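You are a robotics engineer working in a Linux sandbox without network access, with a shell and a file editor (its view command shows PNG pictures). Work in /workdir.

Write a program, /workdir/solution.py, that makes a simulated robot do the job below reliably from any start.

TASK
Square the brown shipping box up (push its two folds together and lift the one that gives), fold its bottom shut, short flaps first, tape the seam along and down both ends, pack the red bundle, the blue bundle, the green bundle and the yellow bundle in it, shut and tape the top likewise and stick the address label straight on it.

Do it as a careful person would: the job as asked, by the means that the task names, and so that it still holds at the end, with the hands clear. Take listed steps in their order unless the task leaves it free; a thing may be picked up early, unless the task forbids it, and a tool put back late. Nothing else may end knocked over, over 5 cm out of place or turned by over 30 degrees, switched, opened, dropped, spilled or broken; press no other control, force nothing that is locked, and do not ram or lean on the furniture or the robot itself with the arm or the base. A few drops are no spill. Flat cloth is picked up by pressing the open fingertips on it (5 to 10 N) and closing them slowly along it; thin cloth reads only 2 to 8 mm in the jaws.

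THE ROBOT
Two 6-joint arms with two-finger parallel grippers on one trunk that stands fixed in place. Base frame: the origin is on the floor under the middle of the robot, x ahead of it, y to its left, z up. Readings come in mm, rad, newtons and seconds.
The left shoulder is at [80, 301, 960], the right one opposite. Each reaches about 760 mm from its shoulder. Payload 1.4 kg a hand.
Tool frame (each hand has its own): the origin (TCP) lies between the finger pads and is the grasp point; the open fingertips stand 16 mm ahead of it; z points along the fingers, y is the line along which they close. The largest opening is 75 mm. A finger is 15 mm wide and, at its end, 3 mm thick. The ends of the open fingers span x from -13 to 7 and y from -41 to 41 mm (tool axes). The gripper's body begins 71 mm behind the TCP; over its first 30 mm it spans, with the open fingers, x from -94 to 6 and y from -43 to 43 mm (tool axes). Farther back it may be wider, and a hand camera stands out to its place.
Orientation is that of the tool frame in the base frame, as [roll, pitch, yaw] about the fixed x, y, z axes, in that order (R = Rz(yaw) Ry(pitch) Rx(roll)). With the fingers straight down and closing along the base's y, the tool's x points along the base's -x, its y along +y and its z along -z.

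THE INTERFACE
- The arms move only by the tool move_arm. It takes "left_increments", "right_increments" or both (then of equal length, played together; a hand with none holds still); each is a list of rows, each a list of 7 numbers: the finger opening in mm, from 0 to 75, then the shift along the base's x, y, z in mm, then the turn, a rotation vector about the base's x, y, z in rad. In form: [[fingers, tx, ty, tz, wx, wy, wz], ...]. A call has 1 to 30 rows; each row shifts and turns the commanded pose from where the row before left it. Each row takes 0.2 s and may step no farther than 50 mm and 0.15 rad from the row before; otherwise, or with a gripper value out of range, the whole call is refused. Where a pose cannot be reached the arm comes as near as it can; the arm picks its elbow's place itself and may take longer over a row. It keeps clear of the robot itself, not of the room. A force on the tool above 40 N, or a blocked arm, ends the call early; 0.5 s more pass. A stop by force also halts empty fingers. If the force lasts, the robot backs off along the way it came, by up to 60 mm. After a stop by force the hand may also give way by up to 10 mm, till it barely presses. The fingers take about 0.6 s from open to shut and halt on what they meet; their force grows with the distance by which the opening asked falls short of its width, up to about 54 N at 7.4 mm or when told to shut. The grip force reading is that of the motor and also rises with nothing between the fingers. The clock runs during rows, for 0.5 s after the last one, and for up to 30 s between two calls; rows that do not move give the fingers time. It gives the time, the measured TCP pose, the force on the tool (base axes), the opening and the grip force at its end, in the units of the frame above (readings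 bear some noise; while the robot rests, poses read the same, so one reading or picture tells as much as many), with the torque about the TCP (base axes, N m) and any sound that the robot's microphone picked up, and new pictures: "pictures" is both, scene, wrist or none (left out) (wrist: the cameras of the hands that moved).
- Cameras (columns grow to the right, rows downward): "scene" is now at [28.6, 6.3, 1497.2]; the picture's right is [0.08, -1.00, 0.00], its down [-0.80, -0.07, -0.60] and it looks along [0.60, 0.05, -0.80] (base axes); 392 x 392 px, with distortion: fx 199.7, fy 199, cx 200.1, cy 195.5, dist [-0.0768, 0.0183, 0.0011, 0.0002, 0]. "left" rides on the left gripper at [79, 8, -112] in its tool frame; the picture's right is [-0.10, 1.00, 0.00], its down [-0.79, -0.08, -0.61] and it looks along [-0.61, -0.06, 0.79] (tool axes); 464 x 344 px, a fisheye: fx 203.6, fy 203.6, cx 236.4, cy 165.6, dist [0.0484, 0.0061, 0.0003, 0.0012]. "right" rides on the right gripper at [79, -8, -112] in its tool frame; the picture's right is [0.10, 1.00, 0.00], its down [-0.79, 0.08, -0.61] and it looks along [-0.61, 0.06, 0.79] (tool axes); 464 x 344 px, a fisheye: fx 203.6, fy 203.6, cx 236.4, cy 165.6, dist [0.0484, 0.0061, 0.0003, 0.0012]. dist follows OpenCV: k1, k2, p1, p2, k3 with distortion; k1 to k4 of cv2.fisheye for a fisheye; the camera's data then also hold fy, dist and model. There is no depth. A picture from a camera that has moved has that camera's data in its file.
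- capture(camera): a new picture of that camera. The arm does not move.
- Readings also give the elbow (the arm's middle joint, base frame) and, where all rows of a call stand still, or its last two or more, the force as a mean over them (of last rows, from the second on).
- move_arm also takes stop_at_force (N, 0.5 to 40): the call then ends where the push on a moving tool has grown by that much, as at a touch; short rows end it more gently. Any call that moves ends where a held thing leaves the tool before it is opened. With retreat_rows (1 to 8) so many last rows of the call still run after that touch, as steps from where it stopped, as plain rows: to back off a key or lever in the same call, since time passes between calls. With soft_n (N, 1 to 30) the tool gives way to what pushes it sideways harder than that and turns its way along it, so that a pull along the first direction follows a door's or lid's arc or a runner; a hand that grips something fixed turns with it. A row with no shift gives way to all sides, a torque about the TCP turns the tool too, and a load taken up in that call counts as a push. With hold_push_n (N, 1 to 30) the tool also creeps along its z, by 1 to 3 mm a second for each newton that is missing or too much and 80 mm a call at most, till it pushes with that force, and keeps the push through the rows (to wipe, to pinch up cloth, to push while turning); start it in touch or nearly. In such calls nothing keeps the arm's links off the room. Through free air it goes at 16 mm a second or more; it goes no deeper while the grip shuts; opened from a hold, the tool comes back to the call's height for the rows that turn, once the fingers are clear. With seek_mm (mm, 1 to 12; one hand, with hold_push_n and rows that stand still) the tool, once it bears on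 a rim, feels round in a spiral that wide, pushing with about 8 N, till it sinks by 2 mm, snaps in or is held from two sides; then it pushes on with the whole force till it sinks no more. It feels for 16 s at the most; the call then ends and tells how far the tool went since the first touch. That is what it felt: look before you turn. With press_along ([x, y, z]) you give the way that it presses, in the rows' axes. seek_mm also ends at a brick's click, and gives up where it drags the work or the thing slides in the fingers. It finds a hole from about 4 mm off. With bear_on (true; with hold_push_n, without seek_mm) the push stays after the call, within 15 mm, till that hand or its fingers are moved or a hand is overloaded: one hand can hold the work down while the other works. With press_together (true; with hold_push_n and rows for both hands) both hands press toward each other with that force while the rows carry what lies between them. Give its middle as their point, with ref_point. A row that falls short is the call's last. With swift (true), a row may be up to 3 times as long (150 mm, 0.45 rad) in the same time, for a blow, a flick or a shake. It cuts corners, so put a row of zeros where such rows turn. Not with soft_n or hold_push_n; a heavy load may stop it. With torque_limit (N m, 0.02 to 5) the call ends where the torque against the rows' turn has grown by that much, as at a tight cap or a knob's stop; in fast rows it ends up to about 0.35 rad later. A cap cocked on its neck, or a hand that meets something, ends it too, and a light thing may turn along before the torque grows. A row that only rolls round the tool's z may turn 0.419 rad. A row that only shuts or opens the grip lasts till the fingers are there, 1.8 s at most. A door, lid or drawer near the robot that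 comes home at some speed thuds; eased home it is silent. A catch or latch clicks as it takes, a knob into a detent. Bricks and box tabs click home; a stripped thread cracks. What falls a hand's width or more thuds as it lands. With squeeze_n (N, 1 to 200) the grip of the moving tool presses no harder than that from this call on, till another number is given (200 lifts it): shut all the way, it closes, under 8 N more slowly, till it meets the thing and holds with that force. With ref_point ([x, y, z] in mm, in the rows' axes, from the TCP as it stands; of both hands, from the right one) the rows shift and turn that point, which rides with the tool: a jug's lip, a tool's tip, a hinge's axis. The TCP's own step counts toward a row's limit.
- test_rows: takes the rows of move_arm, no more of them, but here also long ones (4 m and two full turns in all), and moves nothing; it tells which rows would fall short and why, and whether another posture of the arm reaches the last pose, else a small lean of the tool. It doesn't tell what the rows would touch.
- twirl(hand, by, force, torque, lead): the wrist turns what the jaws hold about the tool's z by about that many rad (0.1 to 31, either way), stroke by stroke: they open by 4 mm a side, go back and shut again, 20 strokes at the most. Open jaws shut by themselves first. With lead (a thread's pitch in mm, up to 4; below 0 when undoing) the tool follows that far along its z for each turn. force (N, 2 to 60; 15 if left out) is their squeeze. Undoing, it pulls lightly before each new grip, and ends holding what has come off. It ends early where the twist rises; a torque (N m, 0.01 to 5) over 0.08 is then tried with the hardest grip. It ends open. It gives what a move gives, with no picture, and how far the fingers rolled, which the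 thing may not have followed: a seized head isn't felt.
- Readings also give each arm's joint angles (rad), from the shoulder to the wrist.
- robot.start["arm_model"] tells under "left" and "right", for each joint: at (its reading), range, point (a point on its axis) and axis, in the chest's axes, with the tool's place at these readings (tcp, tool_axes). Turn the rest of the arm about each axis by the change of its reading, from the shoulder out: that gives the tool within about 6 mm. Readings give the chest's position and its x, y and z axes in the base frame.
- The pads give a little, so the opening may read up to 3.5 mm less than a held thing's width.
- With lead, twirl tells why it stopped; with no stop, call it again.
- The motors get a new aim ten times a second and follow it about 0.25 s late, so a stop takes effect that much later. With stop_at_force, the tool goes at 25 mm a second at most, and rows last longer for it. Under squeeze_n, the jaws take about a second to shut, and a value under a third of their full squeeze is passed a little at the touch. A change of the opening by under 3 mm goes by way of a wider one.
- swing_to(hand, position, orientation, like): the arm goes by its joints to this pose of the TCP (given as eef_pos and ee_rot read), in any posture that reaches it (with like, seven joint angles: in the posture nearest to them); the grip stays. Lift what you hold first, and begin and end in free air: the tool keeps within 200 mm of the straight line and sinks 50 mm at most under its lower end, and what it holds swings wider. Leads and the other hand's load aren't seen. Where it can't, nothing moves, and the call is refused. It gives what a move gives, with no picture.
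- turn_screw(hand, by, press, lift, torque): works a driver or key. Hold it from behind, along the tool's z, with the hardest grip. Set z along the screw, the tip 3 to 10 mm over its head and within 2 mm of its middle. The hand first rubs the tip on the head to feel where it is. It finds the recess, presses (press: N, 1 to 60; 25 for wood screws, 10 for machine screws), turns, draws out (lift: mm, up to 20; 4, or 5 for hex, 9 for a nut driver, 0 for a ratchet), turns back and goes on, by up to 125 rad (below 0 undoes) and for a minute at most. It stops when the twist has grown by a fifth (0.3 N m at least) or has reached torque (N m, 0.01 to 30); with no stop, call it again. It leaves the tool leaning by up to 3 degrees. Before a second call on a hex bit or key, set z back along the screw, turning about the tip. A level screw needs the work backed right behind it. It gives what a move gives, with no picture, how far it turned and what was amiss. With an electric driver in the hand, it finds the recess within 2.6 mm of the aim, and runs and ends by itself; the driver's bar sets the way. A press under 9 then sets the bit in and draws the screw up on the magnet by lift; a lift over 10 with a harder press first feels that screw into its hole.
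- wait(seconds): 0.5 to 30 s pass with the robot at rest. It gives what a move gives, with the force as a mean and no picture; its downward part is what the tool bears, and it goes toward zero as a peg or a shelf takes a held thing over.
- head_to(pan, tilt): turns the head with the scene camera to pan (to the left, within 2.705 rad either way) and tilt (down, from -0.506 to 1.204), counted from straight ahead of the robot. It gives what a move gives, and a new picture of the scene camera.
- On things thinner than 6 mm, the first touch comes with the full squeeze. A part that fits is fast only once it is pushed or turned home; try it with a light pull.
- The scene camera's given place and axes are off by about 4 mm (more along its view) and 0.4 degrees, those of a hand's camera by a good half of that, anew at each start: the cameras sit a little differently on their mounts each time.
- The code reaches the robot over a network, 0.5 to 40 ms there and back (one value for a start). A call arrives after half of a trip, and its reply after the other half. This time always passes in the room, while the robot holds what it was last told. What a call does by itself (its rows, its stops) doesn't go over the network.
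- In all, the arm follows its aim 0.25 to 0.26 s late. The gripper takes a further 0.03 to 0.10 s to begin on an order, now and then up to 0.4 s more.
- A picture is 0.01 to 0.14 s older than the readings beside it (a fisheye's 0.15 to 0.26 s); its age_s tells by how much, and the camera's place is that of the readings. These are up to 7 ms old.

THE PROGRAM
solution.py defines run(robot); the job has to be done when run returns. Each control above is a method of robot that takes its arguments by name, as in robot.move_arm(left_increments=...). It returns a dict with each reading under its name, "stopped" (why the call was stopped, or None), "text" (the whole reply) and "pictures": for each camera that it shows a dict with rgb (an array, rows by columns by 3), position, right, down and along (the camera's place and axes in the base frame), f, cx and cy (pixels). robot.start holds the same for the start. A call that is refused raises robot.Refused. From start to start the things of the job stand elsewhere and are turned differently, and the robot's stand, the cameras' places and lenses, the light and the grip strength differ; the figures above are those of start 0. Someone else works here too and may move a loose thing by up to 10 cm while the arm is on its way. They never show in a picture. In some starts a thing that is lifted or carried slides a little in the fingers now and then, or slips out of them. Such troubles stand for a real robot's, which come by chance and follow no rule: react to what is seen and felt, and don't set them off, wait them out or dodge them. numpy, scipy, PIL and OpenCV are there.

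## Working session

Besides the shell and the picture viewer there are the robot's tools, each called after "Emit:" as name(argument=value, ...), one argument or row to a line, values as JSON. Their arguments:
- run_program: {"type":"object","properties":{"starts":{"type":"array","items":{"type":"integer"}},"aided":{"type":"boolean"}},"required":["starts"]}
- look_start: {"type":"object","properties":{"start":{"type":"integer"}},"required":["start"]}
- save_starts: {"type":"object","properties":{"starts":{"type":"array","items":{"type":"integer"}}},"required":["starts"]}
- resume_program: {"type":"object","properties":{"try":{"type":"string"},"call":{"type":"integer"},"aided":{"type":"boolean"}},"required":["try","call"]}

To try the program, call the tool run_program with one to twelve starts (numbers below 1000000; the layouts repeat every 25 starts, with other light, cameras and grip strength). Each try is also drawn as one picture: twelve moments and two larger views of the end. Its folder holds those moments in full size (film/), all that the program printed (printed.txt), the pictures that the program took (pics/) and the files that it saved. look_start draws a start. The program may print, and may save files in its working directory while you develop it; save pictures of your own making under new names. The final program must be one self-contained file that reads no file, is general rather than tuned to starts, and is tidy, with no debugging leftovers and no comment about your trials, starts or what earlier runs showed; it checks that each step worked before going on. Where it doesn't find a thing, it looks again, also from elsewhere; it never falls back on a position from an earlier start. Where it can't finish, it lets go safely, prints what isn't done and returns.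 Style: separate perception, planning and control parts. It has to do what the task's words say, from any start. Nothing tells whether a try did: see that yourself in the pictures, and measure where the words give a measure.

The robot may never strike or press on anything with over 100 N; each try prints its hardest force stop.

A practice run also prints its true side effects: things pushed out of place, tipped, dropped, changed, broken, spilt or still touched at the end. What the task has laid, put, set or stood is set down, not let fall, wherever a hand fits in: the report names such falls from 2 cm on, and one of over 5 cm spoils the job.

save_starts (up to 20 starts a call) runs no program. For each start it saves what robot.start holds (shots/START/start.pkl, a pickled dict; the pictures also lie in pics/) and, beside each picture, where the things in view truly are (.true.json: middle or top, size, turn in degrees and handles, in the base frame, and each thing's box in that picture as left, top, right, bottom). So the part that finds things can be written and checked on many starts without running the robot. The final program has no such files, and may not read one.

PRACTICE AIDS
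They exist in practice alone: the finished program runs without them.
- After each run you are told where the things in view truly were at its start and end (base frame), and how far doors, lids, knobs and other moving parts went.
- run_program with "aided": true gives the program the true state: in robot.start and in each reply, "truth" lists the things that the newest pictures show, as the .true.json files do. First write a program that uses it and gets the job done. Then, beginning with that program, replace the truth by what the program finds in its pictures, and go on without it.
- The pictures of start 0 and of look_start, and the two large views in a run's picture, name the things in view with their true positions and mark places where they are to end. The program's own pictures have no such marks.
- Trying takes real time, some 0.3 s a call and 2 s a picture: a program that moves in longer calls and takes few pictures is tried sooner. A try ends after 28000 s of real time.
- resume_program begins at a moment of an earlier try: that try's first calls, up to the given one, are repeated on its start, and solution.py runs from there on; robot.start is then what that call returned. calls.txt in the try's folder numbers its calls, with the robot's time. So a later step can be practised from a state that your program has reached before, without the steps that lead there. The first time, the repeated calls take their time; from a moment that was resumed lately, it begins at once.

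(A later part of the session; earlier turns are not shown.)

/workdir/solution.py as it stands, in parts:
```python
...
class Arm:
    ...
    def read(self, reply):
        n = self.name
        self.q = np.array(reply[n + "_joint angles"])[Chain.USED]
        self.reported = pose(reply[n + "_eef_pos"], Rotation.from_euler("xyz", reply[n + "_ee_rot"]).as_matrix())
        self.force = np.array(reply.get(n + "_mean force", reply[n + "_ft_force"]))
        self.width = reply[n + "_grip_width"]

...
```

View /workdir/tmp/a.png

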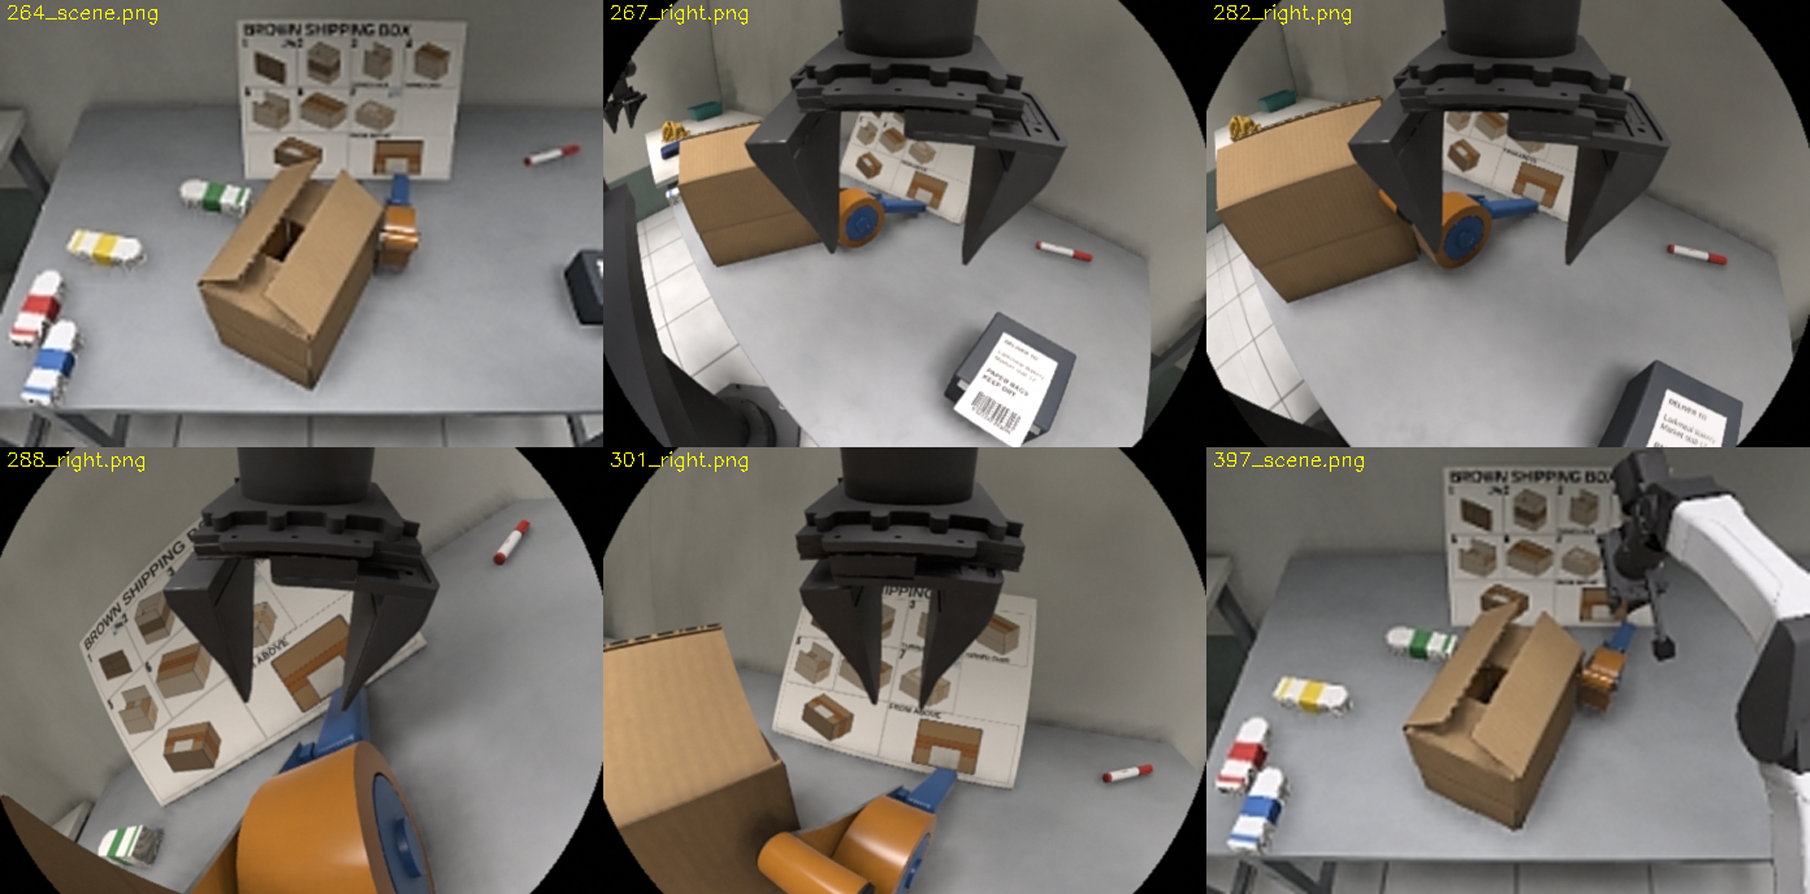

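```bash
cd /workdir && cat src/*.py > solution.py && python3 -c "import ast;ast.parse(open('solution.py').read())" && awk 'length>120' solution.py | wc -l && wc -l solution.py && grep -n "open(\|print(\|truth\|pickle\|start [0-9]\|trial" solution.py; cp solution.py bak/solution_086.py; rm -rf bak/src_086; cp -r src bak/src_086
```

```text
0
2752 solution.py
570:                trial = best + sign * scale * move
571:                value = merit(trial)
573:                    best, top = trial, value
787:            trials = self.values[used] + np.vstack([0 * used, np.diag(self.sizes[used]) * 1e-3])
789:                               for v in trials])
1153:def footprint(parts, margin=0.0):
1227:        return clearance(apply(self.scene.frame(name), footprint(self.scene.parts(name))), 0, zone) < 0
1231:        points = apply(self.scene.frame(name), footprint(PARTS[name]))
1281:        things, points = [back, *self.scene.blocks(name, "table", *without)], footprint(PARTS[name])
1289:            spare = clearance(apply(places, footprint(PARTS[name], 18)), 0, things)
1352:            room = self.room_at(footprint(parts), way, things)
1356:                beside = self.room_at(footprint(parts, 18), way[-1:], things + zone)[0]
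1410:            room = clearance(apply(np.array(between(now, foot, 6)), footprint(FLAT_BOX.parts)), 0, fixed)
1485:            room = clearance(apply(np.array(way[2:]), footprint(box.parts)), 0, self.scene.blocks("box", "table")).min()
1661:        points, things = footprint(PARTS["gun"]), self.scene.blocks("gun", "table")
2006:                print(f"Trying again: {trouble}.")
2749:            print(f"Giving up: {trouble}. Not done: {'; '.join(s[0] for s in steps[k:])}.")
2752:    print("The box is packed, taped and labelled.")
```

Emit:
run_program(
  starts=[203,206,207,208,210,212,213,214,216,217,220,222],
)

```text
start 203: the program ran to its end; ended at 1050 s after 617 calls; force stops 0; side effects: none; picture: runs/086_start203/film.png
truly, at the start (base frame, mm): red bundle middle [430.0, 460.0, 757.0], turned -5.0 degrees; brown shipping box inside top [406.0, 252.0, 828.0], turned -81.0 degrees; blue bundle middle [467.0, 596.0, 757.0], turned -151.0 degrees; green bundle middle [678.0, 374.0, 757.0], turned -30.0 degrees; yellow bundle middle [655.0, 596.0, 757.0], turned 137.0 degrees; address label middle [406.0, -342.0, 815.0], turned -115.0 degrees; brown shipping box back bottom flap middle [384.0, 77.0, 752.0], turned to 0.0 degrees (shut 90.0, open 0.0); brown shipping box back wall middle [477.0, 92.0, 752.0], turned to 178.0 degrees (shut 90.0, open 0.0); brown shipping box front bottom flap middle [357.0, 244.0, 742.0], turned to 0.0 degrees (shut 90.0, open 0.0); brown shipping box left bottom flap middle [355.0, 280.0, 749.0], turned to 0.0 degrees (shut 90.0, open 0.0); blue tape gun middle [524.0, -123.0, 769.0], turned 8.0 degrees; brown shipping box back top flap middle [569.0, 107.0, 752.0], turned to 0.0 degrees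 (shut 90.0, open 0.0); brown shipping box left wall middle [444.0, 294.0, 749.0], turned to 2.0 degrees (shut 90.0, open 0.0); brown shipping box left top flap middle [533.0, 308.0, 749.0], turned to 0.0 degrees (shut 90.0, open 0.0)
truly, at the end (base frame, mm): brown shipping box middle [440.0, 13.0, 792.0], turned -180.0 degrees; red bundle middle [475.0, 144.0, 764.0], turned 1.0 degrees; brown shipping box inside top [439.0, 100.0, 748.0], turned -180.0 degrees; blue bundle middle [477.0, 73.0, 764.0], turned -180.0 degrees; green bundle middle [486.0, 144.0, 798.0], turned 1.0 degrees; yellow bundle middle [489.0, 71.0, 798.0], turned -179.0 degrees; address label middle [431.0, 58.0, 845.0], turned -90.0 degrees; label feeder middle [429.0, -353.0, 777.0], turned -115.0 degrees
truly, parts that move: brown shipping box back bottom flap turns from 90 (shut) to 0 (open) degrees: 0 at the start, -1.4 to 90.3 on the way, 90 at the end; brown shipping box back wall turns from 90 (shut) to 0 (open) degrees: 178 at the start, 45 to 178 on the way, 92.2 at the end; brown shipping box front bottom flap turns from 90 (shut) to 0 (open) degrees: 0 at the start, -1.4 to 90.3 on the way, 90 at the end; brown shipping box left bottom flap turns from 90 (shut) to 0 (open) degrees: 0 at the start, 0 to 152.2 on the way, 89.7 at the end; brown shipping box back top flap turns from 90 (shut) to 0 (open) degrees: 0 at the start, -10.2 to 90.3 on the way, 90 at the end; brown shipping box left wall turns from 90 (shut) to 0 (open) degrees: 2 at the start, 2 to 135 on the way, 87.8 at the end; brown shipping box left top flap turns from 90 (shut) to 0 (open) degrees: 0 at the start, -1.6 to 105.2 on the way, 89.7 at the end; brown shipping box front top flap turns from 90 (shut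) to 0 (open) degrees: 0 at the start, -0.7 to 90.3 on the way, 89.8 at the end
The box is packed, taped and labelled.

start 206: the program ran to its end; ended at 1107 s after 658 calls; force stops 0; side effects: none; picture: runs/086_start206/film.png
truly, at the start (base frame, mm): red bundle middle [571.0, 227.0, 757.0], turned -179.0 degrees; brown shipping box inside top [415.0, 60.0, 828.0], turned -90.0 degrees; blue bundle middle [379.0, 372.0, 757.0], turned 169.0 degrees; green bundle middle [566.0, 431.0, 757.0], turned 16.0 degrees; yellow bundle middle [589.0, 305.0, 757.0], turned 177.0 degrees; address label middle [435.0, -470.0, 815.0], turned -90.0 degrees; brown shipping box back bottom flap middle [366.0, -110.0, 752.0], turned to 0.0 degrees (shut 90.0, open 0.0); brown shipping box front bottom flap middle [366.0, 60.0, 742.0], turned to 0.0 degrees (shut 90.0, open 0.0); brown shipping box left bottom flap middle [370.0, 95.0, 749.0], turned to 0.0 degrees (shut 90.0, open 0.0); brown shipping box back wall middle [460.0, -110.0, 752.0], turned to 178.0 degrees (shut 90.0, open 0.0); brown shipping box left wall middle [460.0, 95.0, 749.0], turned to 2.0 degrees (shut 90.0, open 0.0); brown shipping box back top flap middle [554.0, -110.0, 752.0], turned to 0.0 degrees (shut 90.0, open 0.0); brown shipping box left top flap middle [550.0, 95.0, 749.0], turned to 0.0 degrees (shut 90.0, open 0.0); brown shipping box front top flap middle [554.0, 60.0, 742.0], turned to 0.0 degrees (shut 90.0, open 0.0); blue tape gun middle [473.0, -326.0, 769.0], turned 2.0 degrees
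truly, at the end (base frame, mm): brown shipping box middle [441.0, 3.0, 792.0], turned 179.0 degrees; red bundle middle [479.0, 137.0, 764.0], turned 178.0 degrees; brown shipping box inside top [442.0, 90.0, 748.0], turned 179.0 degrees; blue bundle middle [480.0, 62.0, 764.0], turned 179.0 degrees; green bundle middle [483.0, 133.0, 798.0], turned -2.0 degrees; yellow bundle middle [491.0, 61.0, 798.0], turned -179.0 degrees; address label middle [438.0, 51.0, 845.0], turned -89.0 degrees; label feeder middle [461.0, -470.0, 777.0], turned -90.0 degrees
truly, parts that move: brown shipping box back bottom flap turns from 90 (shut) to 0 (open) degrees: 0 at the start, -0.2 to 90.3 on the way, 90 at the end; brown shipping box front bottom flap turns from 90 (shut) to 0 (open) degrees: 0 at the start, -4.2 to 90.3 on the way, 90 at the end; brown shipping box left bottom flap turns from 90 (shut) to 0 (open) degrees: 0 at the start, 0 to 153 on the way, 89.7 at the end; brown shipping box back wall turns from 90 (shut) to 0 (open) degrees: 178 at the start, 45 to 178 on the way, 92.3 at the end; brown shipping box left wall turns from 90 (shut) to 0 (open) degrees: 2 at the start, 2 to 135 on the way, 87.7 at the end; brown shipping box back top flap turns from 90 (shut) to 0 (open) degrees: 0 at the start, -10.3 to 90.3 on the way, 90 at the end; brown shipping box left top flap turns from 90 (shut) to 0 (open) degrees: 0 at the start, -3.1 to 105.2 on the way, 89.8 at the end; brown shipping box front top flap turns from 90 (shut) to 0 (open) degrees: 0 at the start, -2 to 90.3 on the way, 90.1 at the end
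Trying again: the fingers came down on top of the blue bundle.
The box is packed, taped and labelled.

start 207: the program ran to its end; ended at 1032 s after 610 calls; force stops 0; side effects: none; picture: runs/086_start207/film.png
truly, at the start (base frame, mm): red bundle middle [385.0, 399.0, 757.0], turned 132.0 degrees; brown shipping box inside top [335.0, 173.0, 828.0], turned -95.0 degrees; blue bundle middle [354.0, 515.0, 757.0], turned 179.0 degrees; green bundle middle [553.0, 409.0, 757.0], turned 147.0 degrees; yellow bundle middle [568.0, 540.0, 757.0], turned -28.0 degrees; address label middle [324.0, -383.0, 815.0], turned -86.0 degrees; brown shipping box back bottom flap middle [270.0, 8.0, 752.0], turned to 0.0 degrees (shut 90.0, open 0.0); brown shipping box back wall middle [363.0, -1.0, 752.0], turned to 178.0 degrees (shut 90.0, open 0.0); brown shipping box back top flap middle [456.0, -10.0, 752.0], turned to 0.0 degrees (shut 90.0, open 0.0); brown shipping box front bottom flap middle [286.0, 177.0, 742.0], turned to 0.0 degrees (shut 90.0, open 0.0); brown shipping box left bottom flap middle [293.0, 212.0, 749.0], turned to 0.0 degrees (shut 90.0, open 0.0); blue tape gun middle [402.0, -191.0, 769.0], turned -9.0 degrees; brown shipping box left wall middle [383.0, 203.0, 749.0], turned to 2.0 degrees (shut 90.0, open 0.0); brown shipping box front top flap middle [473.0, 160.0, 742.0], turned to 0.0 degrees (shut 90.0, open 0.0); brown shipping box left top flap middle [472.0, 195.0, 749.0], turned to 0.0 degrees (shut 90.0, open 0.0); label feeder middle [350.0, -381.0, 777.0], turned -86.0 degrees
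truly, at the end (base frame, mm): brown shipping box middle [447.0, 3.0, 792.0], turned 180.0 degrees; red bundle middle [481.0, 135.0, 764.0], turned -178.0 degrees; brown shipping box inside top [448.0, 90.0, 748.0], turned 180.0 degrees; blue bundle middle [485.0, 64.0, 764.0], turned -179.0 degrees; green bundle middle [495.0, 135.0, 798.0], turned -179.0 degrees; yellow bundle middle [497.0, 64.0, 798.0], turned 0.0 degrees; address label middle [441.0, 50.0, 846.0], turned -90.0 degrees; label feeder middle [350.0, -381.0, 777.0], turned -86.0 degrees
truly, parts that move: brown shipping box back bottom flap turns from 90 (shut) to 0 (open) degrees: 0 at the start, -0.6 to 90.3 on the way, 90 at the end; brown shipping box back wall turns from 90 (shut) to 0 (open) degrees: 178 at the start, 45 to 178 on the way, 92.2 at the end; brown shipping box back top flap turns from 90 (shut) to 0 (open) degrees: 0 at the start, -10 to 90.3 on the way, 90 at the end; brown shipping box front bottom flap turns from 90 (shut) to 0 (open) degrees: 0 at the start, -2.6 to 90.3 on the way, 90 at the end; brown shipping box left bottom flap turns from 90 (shut) to 0 (open) degrees: 0 at the start, 0 to 152 on the way, 89.7 at the end; brown shipping box left wall turns from 90 (shut) to 0 (open) degrees: 2 at the start, 2 to 135 on the way, 87.8 at the end; brown shipping box front top flap turns from 90 (shut) to 0 (open) degrees: 0 at the start, -1 to 90.3 on the way, 89.8 at the end; brown shipping box left top flap turns from 90 (shut) to 0 (open) degrees: 0 at the start, 0 to 105.2 on the way, 89.7 at the end
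Trying again: the tape gun slid in the jaws.
The box is packed, taped and labelled.

start 208: the program ran to its end; ended at 1117 s after 692 calls; force stops 0; side effects: none; picture: runs/086_start208/film.png
truly, at the start (base frame, mm): brown shipping box middle [441.0, 46.0, 742.0], turned -63.0 degrees; red bundle middle [370.0, 320.0, 757.0], turned 34.0 degrees; brown shipping box inside top [402.0, 25.0, 828.0], turned -63.0 degrees; blue bundle middle [444.0, 486.0, 757.0], turned -174.0 degrees; green bundle middle [591.0, 252.0, 757.0], turned 143.0 degrees; yellow bundle middle [657.0, 386.0, 757.0], turned 25.0 degrees; address label middle [402.0, -512.0, 815.0], turned -74.0 degrees; label feeder middle [427.0, -505.0, 777.0], turned -74.0 degrees; blue tape gun middle [500.0, -320.0, 769.0], turned 4.0 degrees; brown shipping box left wall middle [425.0, 77.0, 749.0], turned to 2.0 degrees (shut 90.0, open 0.0); brown shipping box left top flap middle [505.0, 118.0, 749.0], turned to 0.0 degrees (shut 90.0, open 0.0); brown shipping box right bottom flap middle [455.0, -178.0, 745.0], turned to -0.0 degrees (shut 90.0, open 0.0); brown shipping box left bottom flap middle [345.0, 36.0, 749.0], turned to 0.0 degrees (shut 90.0, open 0.0); brown shipping box back bottom flap middle [436.0, -148.0, 752.0], turned to 0.0 degrees (shut 90.0, open 0.0); brown shipping box front top flap middle [525.0, 89.0, 742.0], turned to 0.0 degrees (shut 90.0, open 0.0); brown shipping box front bottom flap middle [358.0, 3.0, 742.0], turned to 0.0 degrees (shut 90.0, open 0.0)
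truly, at the end (base frame, mm): brown shipping box middle [461.0, 3.0, 792.0], turned 179.0 degrees; red bundle middle [500.0, 132.0, 764.0], turned 1.0 degrees; brown shipping box inside top [463.0, 90.0, 748.0], turned 179.0 degrees; blue bundle middle [496.0, 62.0, 764.0], turned 178.0 degrees; green bundle middle [511.0, 132.0, 798.0], turned -179.0 degrees; yellow bundle middle [512.0, 62.0, 798.0], turned 1.0 degrees; address label middle [461.0, 49.0, 845.0], turned -89.0 degrees; label feeder middle [427.0, -505.0, 777.0], turned -74.0 degrees
truly, parts that move: brown shipping box left wall turns from 90 (shut) to 0 (open) degrees: 2 at the start, 2 to 135 on the way, 87.8 at the end; brown shipping box left top flap turns from 90 (shut) to 0 (open) degrees: 0 at the start, -3.1 to 105.2 on the way, 89.7 at the end; brown shipping box right bottom flap turns from 90 (shut) to 0 (open) degrees: -0 at the start, -0 to 154.5 on the way, 89.7 at the end; brown shipping box left bottom flap turns from 90 (shut) to 0 (open) degrees: 0 at the start, 0 to 145.2 on the way, 89.7 at the end; brown shipping box back bottom flap turns from 90 (shut) to 0 (open) degrees: 0 at the start, -1 to 90.3 on the way, 90 at the end; brown shipping box front top flap turns from 90 (shut) to 0 (open) degrees: 0 at the start, -2.3 to 90.3 on the way, 89.8 at the end; brown shipping box front bottom flap turns from 90 (shut) to 0 (open) degrees: 0 at the start, -1.5 to 90.3 on the way, 90 at the end; brown shipping box back wall turns from 90 (shut) to 0 (open) degrees: 178 at the start, 45 to 178 on the way, 92.2 at the end
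The box is packed, taped and labelled.

start 210: the program ran to its end; ended at 1091 s after 647 calls; force stops 0; side effects: none; picture: runs/086_start210/film.png
truly, at the start (base frame, mm): red bundle middle [490.0, 344.0, 757.0], turned -180.0 degrees; brown shipping box inside top [417.0, 156.0, 828.0], turned -91.0 degrees; blue bundle middle [501.0, 522.0, 757.0], turned 48.0 degrees; green bundle middle [676.0, 424.0, 757.0], turned -177.0 degrees; yellow bundle middle [659.0, 504.0, 757.0], turned 171.0 degrees; address label middle [416.0, -378.0, 815.0], turned -126.0 degrees; brown shipping box back bottom flap middle [365.0, -13.0, 752.0], turned to 0.0 degrees (shut 90.0, open 0.0); brown shipping box back wall middle [459.0, -14.0, 752.0], turned to 178.0 degrees (shut 90.0, open 0.0); brown shipping box front bottom flap middle [367.0, 157.0, 742.0], turned to 0.0 degrees (shut 90.0, open 0.0); brown shipping box left bottom flap middle [372.0, 192.0, 749.0], turned to 0.0 degrees (shut 90.0, open 0.0); brown shipping box left wall middle [462.0, 191.0, 749.0], turned to 2.0 degrees (shut 90.0, open 0.0); brown shipping box back top flap middle [553.0, -15.0, 752.0], turned to 0.0 degrees (shut 90.0, open 0.0); brown shipping box front top flap middle [555.0, 155.0, 742.0], turned to 0.0 degrees (shut 90.0, open 0.0); brown shipping box left top flap middle [552.0, 190.0, 749.0], turned to 0.0 degrees (shut 90.0, open 0.0); blue tape gun middle [538.0, -222.0, 769.0], turned -1.0 degrees
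truly, at the end (base frame, mm): brown shipping box middle [442.0, 5.0, 792.0], turned 180.0 degrees; red bundle middle [479.0, 138.0, 764.0], turned -179.0 degrees; brown shipping box inside top [442.0, 92.0, 748.0], turned 180.0 degrees; blue bundle middle [489.0, 60.0, 764.0], turned 2.0 degrees; green bundle middle [490.0, 137.0, 798.0], turned -178.0 degrees; yellow bundle middle [491.0, 62.0, 798.0], turned -179.0 degrees; address label middle [444.0, 47.0, 845.0], turned -91.0 degrees; label feeder middle [437.0, -393.0, 777.0], turned -126.0 degrees
truly, parts that move: brown shipping box back bottom flap turns from 90 (shut) to 0 (open) degrees: 0 at the start, 0 to 90.3 on the way, 90 at the end; brown shipping box back wall turns from 90 (shut) to 0 (open) degrees: 178 at the start, 45 to 178 on the way, 92.2 at the end; brown shipping box front bottom flap turns from 90 (shut) to 0 (open) degrees: 0 at the start, -1.1 to 90.3 on the way, 90 at the end; brown shipping box left bottom flap turns from 90 (shut) to 0 (open) degrees: 0 at the start, 0 to 152.3 on the way, 89.7 at the end; brown shipping box left wall turns from 90 (shut) to 0 (open) degrees: 2 at the start, 2 to 135 on the way, 87.8 at the end; brown shipping box back top flap turns from 90 (shut) to 0 (open) degrees: 0 at the start, -10 to 90.3 on the way, 90 at the end; brown shipping box front top flap turns from 90 (shut) to 0 (open) degrees: 0 at the start, -0.6 to 90.3 on the way, 89.8 at the end; brown shipping box left top flap turns from 90 (shut) to 0 (open) degrees: 0 at the start, -1.4 to 105.2 on the way, 89.7 at the end
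The box is packed, taped and labelled.

start 212: the program ran to its end; ended at 1125 s after 658 calls; force stops 0; side effects: none; picture: runs/086_start212/film.png
truly, at the start (base frame, mm): brown shipping box middle [434.0, 64.0, 742.0], turned -64.0 degrees; red bundle middle [368.0, 257.0, 757.0], turned -5.0 degrees; brown shipping box inside top [394.0, 44.0, 828.0], turned -64.0 degrees; blue bundle middle [410.0, 424.0, 757.0], turned -144.0 degrees; green bundle middle [610.0, 252.0, 757.0], turned -4.0 degrees; yellow bundle middle [635.0, 395.0, 757.0], turned 177.0 degrees; address label middle [553.0, -482.0, 815.0], turned -97.0 degrees; brown shipping box front bottom flap middle [349.0, 22.0, 742.0], turned to 0.0 degrees (shut 90.0, open 0.0); brown shipping box left bottom flap middle [337.0, 56.0, 749.0], turned to 0.0 degrees (shut 90.0, open 0.0); brown shipping box left wall middle [418.0, 95.0, 749.0], turned to 2.0 degrees (shut 90.0, open 0.0); brown shipping box left top flap middle [499.0, 135.0, 749.0], turned to 0.0 degrees (shut 90.0, open 0.0); brown shipping box back bottom flap middle [424.0, -130.0, 752.0], turned to 0.0 degrees (shut 90.0, open 0.0); brown shipping box front top flap middle [518.0, 105.0, 742.0], turned to 0.0 degrees (shut 90.0, open 0.0); brown shipping box back wall middle [508.0, -89.0, 752.0], turned to 178.0 degrees (shut 90.0, open 0.0); brown shipping box back top flap middle [593.0, -48.0, 752.0], turned to 0.0 degrees (shut 90.0, open 0.0)
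truly, at the end (base frame, mm): brown shipping box middle [434.0, 1.0, 792.0], turned 179.0 degrees; red bundle middle [475.0, 132.0, 764.0], turned 0.0 degrees; brown shipping box inside top [436.0, 88.0, 748.0], turned 179.0 degrees; blue bundle middle [471.0, 64.0, 764.0], turned -177.0 degrees; green bundle middle [482.0, 136.0, 798.0], turned 2.0 degrees; yellow bundle middle [484.0, 60.0, 798.0], turned -176.0 degrees; address label middle [434.0, 50.0, 845.0], turned -89.0 degrees
truly, parts that move: brown shipping box front bottom flap turns from 90 (shut) to 0 (open) degrees: 0 at the start, -0.3 to 90.3 on the way, 90 at the end; brown shipping box left bottom flap turns from 90 (shut) to 0 (open) degrees: 0 at the start, 0 to 152.4 on the way, 89.7 at the end; brown shipping box left wall turns from 90 (shut) to 0 (open) degrees: 2 at the start, 2 to 135 on the way, 87.8 at the end; brown shipping box left top flap turns from 90 (shut) to 0 (open) degrees: 0 at the start, -1.1 to 105.2 on the way, 89.7 at the end; brown shipping box back bottom flap turns from 90 (shut) to 0 (open) degrees: 0 at the start, -0.1 to 90.3 on the way, 90 at the end; brown shipping box front top flap turns from 90 (shut) to 0 (open) degrees: 0 at the start, -0.4 to 90.3 on the way, 89.7 at the end; brown shipping box back wall turns from 90 (shut) to 0 (open) degrees: 178 at the start, 45 to 178 on the way, 92.2 at the end; brown shipping box back top flap turns from 90 (shut) to 0 (open) degrees: 0 at the start, -10 to 90.3 on the way, 90 at the end
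The box is packed, taped and labelled.

start 213: the program ran to its end; ended at 1108 s after 660 calls; force stops 0; side effects: none; picture: runs/086_start213/film.png
truly, at the start (base frame, mm): red bundle middle [352.0, 441.0, 757.0], turned -106.0 degrees; brown shipping box inside top [433.0, 191.0, 828.0], turned -86.0 degrees; blue bundle middle [434.0, 594.0, 757.0], turned 23.0 degrees; green bundle middle [673.0, 406.0, 757.0], turned -27.0 degrees; yellow bundle middle [629.0, 528.0, 757.0], turned 4.0 degrees; address label middle [398.0, -340.0, 815.0], turned -84.0 degrees; brown shipping box back bottom flap middle [397.0, 17.0, 752.0], turned to 0.0 degrees (shut 90.0, open 0.0); brown shipping box left bottom flap middle [385.0, 222.0, 749.0], turned to 0.0 degrees (shut 90.0, open 0.0); brown shipping box back wall middle [490.0, 24.0, 752.0], turned to 178.0 degrees (shut 90.0, open 0.0); brown shipping box front bottom flap middle [384.0, 187.0, 742.0], turned to 0.0 degrees (shut 90.0, open 0.0); blue tape gun middle [462.0, -167.0, 769.0], turned -6.0 degrees; brown shipping box left wall middle [475.0, 229.0, 749.0], turned to 2.0 degrees (shut 90.0, open 0.0); brown shipping box back top flap middle [584.0, 31.0, 752.0], turned to 0.0 degrees (shut 90.0, open 0.0); brown shipping box left top flap middle [565.0, 236.0, 749.0], turned to 0.0 degrees (shut 90.0, open 0.0); label feeder middle [424.0, -337.0, 777.0], turned -84.0 degrees
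truly, at the end (base frame, mm): brown shipping box middle [438.0, 7.0, 792.0], turned 179.0 degrees; red bundle middle [471.0, 141.0, 764.0], turned -180.0 degrees; brown shipping box inside top [439.0, 93.0, 748.0], turned 179.0 degrees; blue bundle middle [482.0, 65.0, 764.0], turned 1.0 degrees; green bundle middle [486.0, 138.0, 798.0], turned 2.0 degrees; yellow bundle middle [488.0, 66.0, 798.0], turned 1.0 degrees; address label middle [440.0, 55.0, 846.0], turned -91.0 degrees; label feeder middle [424.0, -337.0, 777.0], turned -84.0 degrees
truly, parts that move: brown shipping box back bottom flap turns from 90 (shut) to 0 (open) degrees: 0 at the start, 0 to 90.3 on the way, 90 at the end; brown shipping box left bottom flap turns from 90 (shut) to 0 (open) degrees: 0 at the start, 0 to 154.8 on the way, 89.7 at the end; brown shipping box back wall turns from 90 (shut) to 0 (open) degrees: 178 at the start, 45 to 178 on the way, 92.2 at the end; brown shipping box front bottom flap turns from 90 (shut) to 0 (open) degrees: 0 at the start, -1.3 to 90.3 on the way, 90 at the end; brown shipping box left wall turns from 90 (shut) to 0 (open) degrees: 2 at the start, 2 to 135 on the way, 87.8 at the end; brown shipping box back top flap turns from 90 (shut) to 0 (open) degrees: 0 at the start, -9.7 to 90.3 on the way, 90 at the end; brown shipping box left top flap turns from 90 (shut) to 0 (open) degrees: 0 at the start, 0 to 105.2 on the way, 89.7 at the end; brown shipping box front top flap turns from 90 (shut) to 0 (open) degrees: 0 at the start, -0.5 to 90.3 on the way, 89.7 at the end
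The box is packed, taped and labelled.

start 214: the program ran to its end; ended at 997 s after 594 calls; force stops 0; side effects: none; picture: runs/086_start214/film.png
truly, at the start (base frame, mm): red bundle middle [392.0, 443.0, 757.0], turned -12.0 degrees; brown shipping box inside top [471.0, 186.0, 828.0], turned -73.0 degrees; blue bundle middle [421.0, 597.0, 757.0], turned 101.0 degrees; green bundle middle [558.0, 465.0, 757.0], turned 7.0 degrees; yellow bundle middle [558.0, 618.0, 757.0], turned 168.0 degrees; address label middle [535.0, -362.0, 815.0], turned -70.0 degrees; brown shipping box back bottom flap middle [473.0, 9.0, 752.0], turned to 0.0 degrees (shut 90.0, open 0.0); brown shipping box front bottom flap middle [424.0, 172.0, 742.0], turned to 0.0 degrees (shut 90.0, open 0.0); brown shipping box left bottom flap middle [417.0, 206.0, 749.0], turned to 0.0 degrees (shut 90.0, open 0.0); brown shipping box back wall middle [563.0, 36.0, 752.0], turned to 178.0 degrees (shut 90.0, open 0.0); blue tape gun middle [523.0, -163.0, 769.0], turned 5.0 degrees; brown shipping box left wall middle [503.0, 233.0, 749.0], turned to 2.0 degrees (shut 90.0, open 0.0); brown shipping box back top flap middle [653.0, 64.0, 752.0], turned to 0.0 degrees (shut 90.0, open 0.0)
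truly, at the end (base frame, mm): brown shipping box middle [440.0, 4.0, 792.0], turned 179.0 degrees; red bundle middle [480.0, 136.0, 764.0], turned -1.0 degrees; brown shipping box inside top [442.0, 91.0, 748.0], turned 179.0 degrees; blue bundle middle [487.0, 63.0, 764.0], turned 2.0 degrees; green bundle middle [489.0, 132.0, 798.0], turned 0.0 degrees; yellow bundle middle [490.0, 62.0, 798.0], turned -179.0 degrees; address label middle [442.0, 51.0, 845.0], turned -91.0 degrees
truly, parts that move: brown shipping box back bottom flap turns from 90 (shut) to 0 (open) degrees: 0 at the start, -1.2 to 90.3 on the way, 90 at the end; brown shipping box front bottom flap turns from 90 (shut) to 0 (open) degrees: 0 at the start, -1.5 to 90.3 on the way, 90 at the end; brown shipping box left bottom flap turns from 90 (shut) to 0 (open) degrees: 0 at the start, 0 to 156.9 on the way, 89.7 at the end; brown shipping box back wall turns from 90 (shut) to 0 (open) degrees: 178 at the start, 45 to 178 on the way, 92.2 at the end; brown shipping box left wall turns from 90 (shut) to 0 (open) degrees: 2 at the start, 2 to 135 on the way, 87.8 at the end; brown shipping box back top flap turns from 90 (shut) to 0 (open) degrees: 0 at the start, -10.1 to 90.3 on the way, 90 at the end; brown shipping box left top flap turns from 90 (shut) to 0 (open) degrees: 0 at the start, -4.3 to 105.2 on the way, 89.7 at the end; brown shipping box front top flap turns from 90 (shut) to 0 (open) degrees: 0 at the start, -0.8 to 90.3 on the way, 89.9 at the end
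The box is packed, taped and labelled.

start 216: the program ran to its end; ended at 1120 s after 649 calls; force stops 0; side effects: none; picture: runs/086_start216/film.png
truly, at the start (base frame, mm): red bundle middle [417.0, 372.0, 757.0], turned -3.0 degrees; brown shipping box inside top [429.0, 197.0, 828.0], turned -95.0 degrees; blue bundle middle [436.0, 491.0, 757.0], turned 28.0 degrees; green bundle middle [666.0, 172.0, 757.0], turned -71.0 degrees; yellow bundle middle [681.0, 365.0, 757.0], turned -81.0 degrees; address label middle [446.0, -404.0, 815.0], turned -73.0 degrees; label feeder middle [471.0, -396.0, 777.0], turned -73.0 degrees; blue tape gun middle [501.0, -199.0, 769.0], turned -9.0 degrees; brown shipping box right bottom flap middle [365.0, -3.0, 745.0], turned to -0.0 degrees (shut 90.0, open 0.0); brown shipping box left bottom flap middle [387.0, 236.0, 749.0], turned to 0.0 degrees (shut 90.0, open 0.0); brown shipping box right wall middle [454.0, -12.0, 745.0], turned to 2.0 degrees (shut 90.0, open 0.0)
truly, at the end (base frame, mm): brown shipping box middle [450.0, 10.0, 792.0], turned 180.0 degrees; red bundle middle [493.0, 143.0, 764.0], turned 2.0 degrees; brown shipping box inside top [451.0, 96.0, 748.0], turned 180.0 degrees; blue bundle middle [495.0, 68.0, 764.0], turned 2.0 degrees; green bundle middle [498.0, 139.0, 798.0], turned 3.0 degrees; yellow bundle middle [500.0, 69.0, 798.0], turned 0.0 degrees; address label middle [447.0, 57.0, 846.0], turned -91.0 degrees; label feeder middle [471.0, -396.0, 777.0], turned -73.0 degrees
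truly, parts that move: brown shipping box right bottom flap turns from 90 (shut) to 0 (open) degrees: -0 at the start, -0 to 151.4 on the way, 89.7 at the end; brown shipping box left bottom flap turns from 90 (shut) to 0 (open) degrees: 0 at the start, 0 to 153.3 on the way, 89.7 at the end; brown shipping box right wall turns from 90 (shut) to 0 (open) degrees: 2 at the start, 2 to 135 on the way, 87.8 at the end; brown shipping box front bottom flap turns from 90 (shut) to 0 (open) degrees: 0 at the start, -0.6 to 90.3 on the way, 90 at the end; brown shipping box back bottom flap turns from 90 (shut) to 0 (open) degrees: 0 at the start, 0 to 90.3 on the way, 90 at the end; brown shipping box left wall turns from 90 (shut) to 0 (open) degrees: 2 at the start, 2 to 135 on the way, 87.8 at the end; brown shipping box back wall turns from 90 (shut) to 0 (open) degrees: 178 at the start, 45 to 178 on the way, 92.2 at the end; brown shipping box left top flap turns from 90 (shut) to 0 (open) degrees: 0 at the start, 0 to 105.2 on the way, 89.7 at the end
The box is packed, taped and labelled.

start 217: the program ran to its end; ended at 1086 s after 640 calls; force stops 0; side effects: none; picture: runs/086_start217/film.png
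truly, at the start (base frame, mm): red bundle middle [360.0, 444.0, 757.0], turned -62.0 degrees; brown shipping box inside top [415.0, 210.0, 828.0], turned -90.0 degrees; blue bundle middle [444.0, 586.0, 757.0], turned -2.0 degrees; green bundle middle [588.0, 402.0, 757.0], turned -172.0 degrees; yellow bundle middle [619.0, 515.0, 757.0], turned -2.0 degrees; address label middle [435.0, -320.0, 815.0], turned -90.0 degrees; brown shipping box back bottom flap middle [366.0, 40.0, 752.0], turned to 0.0 degrees (shut 90.0, open 0.0); brown shipping box front bottom flap middle [366.0, 210.0, 742.0], turned to 0.0 degrees (shut 90.0, open 0.0); brown shipping box back wall middle [460.0, 40.0, 752.0], turned to 178.0 degrees (shut 90.0, open 0.0); brown shipping box left bottom flap middle [370.0, 245.0, 749.0], turned to 0.0 degrees (shut 90.0, open 0.0); brown shipping box left wall middle [460.0, 245.0, 749.0], turned to 2.0 degrees (shut 90.0, open 0.0); brown shipping box back top flap middle [554.0, 40.0, 752.0], turned to 0.0 degrees (shut 90.0, open 0.0); blue tape gun middle [473.0, -176.0, 769.0], turned 2.0 degrees; brown shipping box left top flap middle [550.0, 245.0, 749.0], turned to 0.0 degrees (shut 90.0, open 0.0); brown shipping box front top flap middle [554.0, 210.0, 742.0], turned to 0.0 degrees (shut 90.0, open 0.0)
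truly, at the end (base frame, mm): brown shipping box middle [438.0, 9.0, 792.0], turned 180.0 degrees; red bundle middle [475.0, 142.0, 764.0], turned 180.0 degrees; brown shipping box inside top [439.0, 96.0, 748.0], turned 180.0 degrees; blue bundle middle [480.0, 69.0, 764.0], turned 1.0 degrees; green bundle middle [486.0, 143.0, 798.0], turned -179.0 degrees; yellow bundle middle [489.0, 68.0, 798.0], turned 1.0 degrees; address label middle [436.0, 53.0, 845.0], turned -93.0 degrees; label feeder middle [461.0, -320.0, 777.0], turned -90.0 degrees
truly, parts that move: brown shipping box back bottom flap turns from 90 (shut) to 0 (open) degrees: 0 at the start, -0.8 to 90.3 on the way, 90 at the end; brown shipping box front bottom flap turns from 90 (shut) to 0 (open) degrees: 0 at the start, -1.2 to 90.3 on the way, 90 at the end; brown shipping box back wall turns from 90 (shut) to 0 (open) degrees: 178 at the start, 45 to 178 on the way, 92.2 at the end; brown shipping box left bottom flap turns from 90 (shut) to 0 (open) degrees: 0 at the start, 0 to 153.9 on the way, 89.7 at the end; brown shipping box left wall turns from 90 (shut) to 0 (open) degrees: 2 at the start, 2 to 135 on the way, 87.8 at the end; brown shipping box back top flap turns from 90 (shut) to 0 (open) degrees: 0 at the start, -10.1 to 90.3 on the way, 90 at the end; brown shipping box left top flap turns from 90 (shut) to 0 (open) degrees: 0 at the start, -1.4 to 105.2 on the way, 89.7 at the end; brown shipping box front top flap turns from 90 (shut) to 0 (open) degrees: 0 at the start, -1.2 to 90.3 on the way, 89.9 at the end
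The box is packed, taped and labelled.

start 220: the program ran to its end; ended at 1076 s after 638 calls; force stops 0; side effects: none; picture: runs/086_start220/film.png
truly, at the start (base frame, mm): brown shipping box middle [457.0, 182.0, 742.0], turned -55.0 degrees; red bundle middle [354.0, 405.0, 757.0], turned 144.0 degrees; brown shipping box inside top [420.0, 156.0, 828.0], turned -55.0 degrees; blue bundle middle [371.0, 553.0, 757.0], turned -167.0 degrees; green bundle middle [622.0, 369.0, 757.0], turned -175.0 degrees; yellow bundle middle [695.0, 477.0, 757.0], turned 38.0 degrees; address label middle [353.0, -395.0, 815.0], turned -117.0 degrees; brown shipping box front bottom flap middle [380.0, 128.0, 742.0], turned to 0.0 degrees (shut 90.0, open 0.0); brown shipping box left bottom flap middle [363.0, 159.0, 749.0], turned to 0.0 degrees (shut 90.0, open 0.0); brown shipping box back bottom flap middle [476.0, -11.0, 752.0], turned to 0.0 degrees (shut 90.0, open 0.0); brown shipping box left wall middle [437.0, 211.0, 749.0], turned to 2.0 degrees (shut 90.0, open 0.0); blue tape gun middle [435.0, -201.0, 769.0], turned 4.0 degrees; brown shipping box back wall middle [553.0, 42.0, 752.0], turned to 178.0 degrees (shut 90.0, open 0.0); brown shipping box left top flap middle [511.0, 262.0, 749.0], turned to 0.0 degrees (shut 90.0, open 0.0); brown shipping box back top flap middle [631.0, 95.0, 752.0], turned to 0.0 degrees (shut 90.0, open 0.0)
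truly, at the end (base frame, mm): brown shipping box middle [437.0, 5.0, 792.0], turned 179.0 degrees; address label middle [426.0, 47.0, 846.0], turned -92.0 degrees; label feeder middle [376.0, -406.0, 777.0], turned -117.0 degrees
truly, parts that move: brown shipping box front bottom flap turns from 90 (shut) to 0 (open) degrees: 0 at the start, -1.4 to 90.3 on the way, 90 at the end; brown shipping box left bottom flap turns from 90 (shut) to 0 (open) degrees: 0 at the start, 0 to 157.7 on the way, 89.7 at the end; brown shipping box back bottom flap turns from 90 (shut) to 0 (open) degrees: 0 at the start, -0.2 to 90.3 on the way, 90 at the end; brown shipping box left wall turns from 90 (shut) to 0 (open) degrees: 2 at the start, 2 to 135 on the way, 87.8 at the end; brown shipping box back wall turns from 90 (shut) to 0 (open) degrees: 178 at the start, 45 to 178 on the way, 92.2 at the end; brown shipping box left top flap turns from 90 (shut) to 0 (open) degrees: 0 at the start, -1.3 to 105.2 on the way, 89.7 at the end; brown shipping box back top flap turns from 90 (shut) to 0 (open) degrees: 0 at the start, -9.7 to 90.3 on the way, 90 at the end; brown shipping box front top flap turns from 90 (shut) to 0 (open) degrees: 0 at the start, -2.8 to 90.3 on the way, 89.9 at the end
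The box is packed, taped and labelled.

start 222: the program ran to its end; ended at 1138 s after 687 calls; force stops 0; side effects: none; picture: runs/086_start222/film.png
truly, at the start (base frame, mm): brown shipping box middle [481.0, 88.0, 742.0], turned -72.0 degrees; red bundle middle [422.0, 293.0, 757.0], turned -11.0 degrees; brown shipping box inside top [438.0, 74.0, 828.0], turned -72.0 degrees; blue bundle middle [478.0, 444.0, 757.0], turned 98.0 degrees; green bundle middle [600.0, 335.0, 757.0], turned 176.0 degrees; yellow bundle middle [657.0, 499.0, 757.0], turned -44.0 degrees; address label middle [595.0, -440.0, 815.0], turned -118.0 degrees; brown shipping box front bottom flap middle [391.0, 58.0, 742.0], turned to 0.0 degrees (shut 90.0, open 0.0); brown shipping box left bottom flap middle [384.0, 93.0, 749.0], turned to 0.0 degrees (shut 90.0, open 0.0); brown shipping box back bottom flap middle [445.0, -103.0, 752.0], turned to 0.0 degrees (shut 90.0, open 0.0); brown shipping box left wall middle [470.0, 121.0, 749.0], turned to 2.0 degrees (shut 90.0, open 0.0); brown shipping box back wall middle [534.0, -74.0, 752.0], turned to 178.0 degrees (shut 90.0, open 0.0); brown shipping box left top flap middle [555.0, 149.0, 749.0], turned to 0.0 degrees (shut 90.0, open 0.0); brown shipping box front top flap middle [570.0, 117.0, 742.0], turned to 0.0 degrees (shut 90.0, open 0.0); brown shipping box back top flap middle [623.0, -44.0, 752.0], turned to 0.0 degrees (shut 90.0, open 0.0)
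truly, at the end (base frame, mm): brown shipping box middle [437.0, 6.0, 792.0], turned 179.0 degrees; red bundle middle [476.0, 139.0, 764.0], turned 1.0 degrees; brown shipping box inside top [438.0, 93.0, 748.0], turned 179.0 degrees; blue bundle middle [477.0, 65.0, 764.0], turned -179.0 degrees; green bundle middle [486.0, 138.0, 798.0], turned -179.0 degrees; yellow bundle middle [488.0, 60.0, 798.0], turned 1.0 degrees; address label middle [437.0, 53.0, 846.0], turned -90.0 degrees
truly, parts that move: brown shipping box front bottom flap turns from 90 (shut) to 0 (open) degrees: 0 at the start, -1.5 to 90.3 on the way, 90 at the end; brown shipping box left bottom flap turns from 90 (shut) to 0 (open) degrees: 0 at the start, 0 to 154 on the way, 89.7 at the end; brown shipping box back bottom flap turns from 90 (shut) to 0 (open) degrees: 0 at the start, -0.6 to 90.3 on the way, 90 at the end; brown shipping box left wall turns from 90 (shut) to 0 (open) degrees: 2 at the start, 2 to 135 on the way, 87.8 at the end; brown shipping box back wall turns from 90 (shut) to 0 (open) degrees: 178 at the start, 45 to 178 on the way, 92.2 at the end; brown shipping box left top flap turns from 90 (shut) to 0 (open) degrees: 0 at the start, -1.9 to 105.2 on the way, 89.7 at the end; brown shipping box front top flap turns from 90 (shut) to 0 (open) degrees: 0 at the start, -0.4 to 90.3 on the way, 89.7 at the end; brown shipping box back top flap turns from 90 (shut) to 0 (open) degrees: 0 at the start, -10.2 to 90.3 on the way, 90 at the end
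Trying again: the robot stopped a move (stopped in row 6 (left hand): the held thing left the tool; the commanded pose is now the measured one).
The box is packed, taped and labelled.
```

```bash
cd /workdir && cat tmp/z.py | head -30; ls runs/086_start220/pics | grep png | tr '\n' ' '; ls runs/086_start220/film
```

```text
import cv2,sys,numpy as np
ims=[]
for a in sys.argv[1:]:
    run,n=a.split(':'); im=cv2.imread(f'/workdir/runs/{run}/pics/{n}_scene.png'); s=im.shape[0]/392
    im=cv2.resize(im[int(150*s):int(255*s),int(135*s):int(240*s)],(420,420),interpolation=cv2.INTER_CUBIC)
    cv2.putText(im,a,(4,14),0,.5,(0,255,255)); ims.append(im)
while len(ims)%4: ims.append(ims[0]*0)
cv2.imwrite('/workdir/tmp/a.png',np.vstack([np.hstack(ims[i:i+4]) for i in range(0,len(ims),4)]))
000_left.png 000_right.png 000_scene.png 002_scene.png 004_scene.png 008_left.png 009_right.png 012_left.png 013_right.png 017_left.png 018_right.png 022_left.png 023_right.png 027_left.png 028_right.png 031_left.png 032_right.png 036_scene.png 037_scene.png 039_scene.png 040_scene.png 043_scene.png 045_right.png 064_scene.png 065_scene.png 067_scene.png 069_left.png 075_left.png 088_scene.png 089_scene.png 091_scene.png 104_scene.png 105_scene.png 107_scene.png 119_scene.png 120_scene.png 122_scene.png 134_scene.png 143_scene.png 145_scene.png 146_scene.png 148_scene.png 159_scene.png 160_scene.png 161_scene.png 162_scene.png 164_scene.png 171_scene.png 172_scene.png 173_scene.png 175_scene.png 183_scene.png 185_scene.png 198_scene.png 199_scene.png 201_scene.png 207_scene.png 210_scene.png 214_scene.png 215_scene.png 216_scene.png 217_scene.png 219_scene.png 221_right.png 231_scene.png 233_scene.png 238_scene.png 239_scene.png 241_right.png 275_scene.png 276_scene.png 277_scene.png 278_scene.png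 280_scene.png 289_scene.png 291_scene.png 299_scene.png 300_scene.png 302_scene.png 311_scene.png 313_scene.png 314_scene.png 316_scene.png 317_scene.png 319_left.png 328_scene.png 330_scene.png 332_left.png 339_left.png 343_scene.png 354_left.png 356_scene.png 357_scene.png 359_scene.png 361_left.png 368_left.png 372_scene.png 382_left.png 384_scene.png 385_scene.png 387_scene.png 389_left.png 395_left.png 399_scene.png 410_left.png 412_scene.png 413_scene.png 414_scene.png 416_scene.png 418_left.png 426_left.png 435_scene.png 436_scene.png 438_scene.png 440_left.png 448_left.png 452_scene.png 463_left.png 464_scene.png 466_scene.png 477_scene.png 478_scene.png 480_scene.png 487_scene.png 489_scene.png 495_scene.png 497_scene.png 509_scene.png 510_scene.png 512_scene.png 518_scene.png 521_scene.png 525_scene.png 526_scene.png 527_scene.png 528_scene.png 530_scene.png 532_right.png 542_scene.png 544_scene.png 547_scene.png 548_scene.png 550_right.png 582_scene.png 583_scene.png 584_scene.png 585_scene.png 587_scene.png 596_scene.png 597_scene.png 599_scene.png 601_scene.png 603_right.png 612_scene.png 614_right.png 616_scene.png 617_scene.png 619_left.png 638_scene.png 639_scene.png 640_scene.png 641_scene.png 642_scene.png 644_scene.png 646_right.png 662_scene.png 664_right.png 00_0s.png
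01_363s.png
02_573s.png
03_675s.png
04_793s.png
05_820s.png
06_850s.png
07_951s.png
08_994s.png
09_1043s.png
10_1044s.png
11_1076s.png
```

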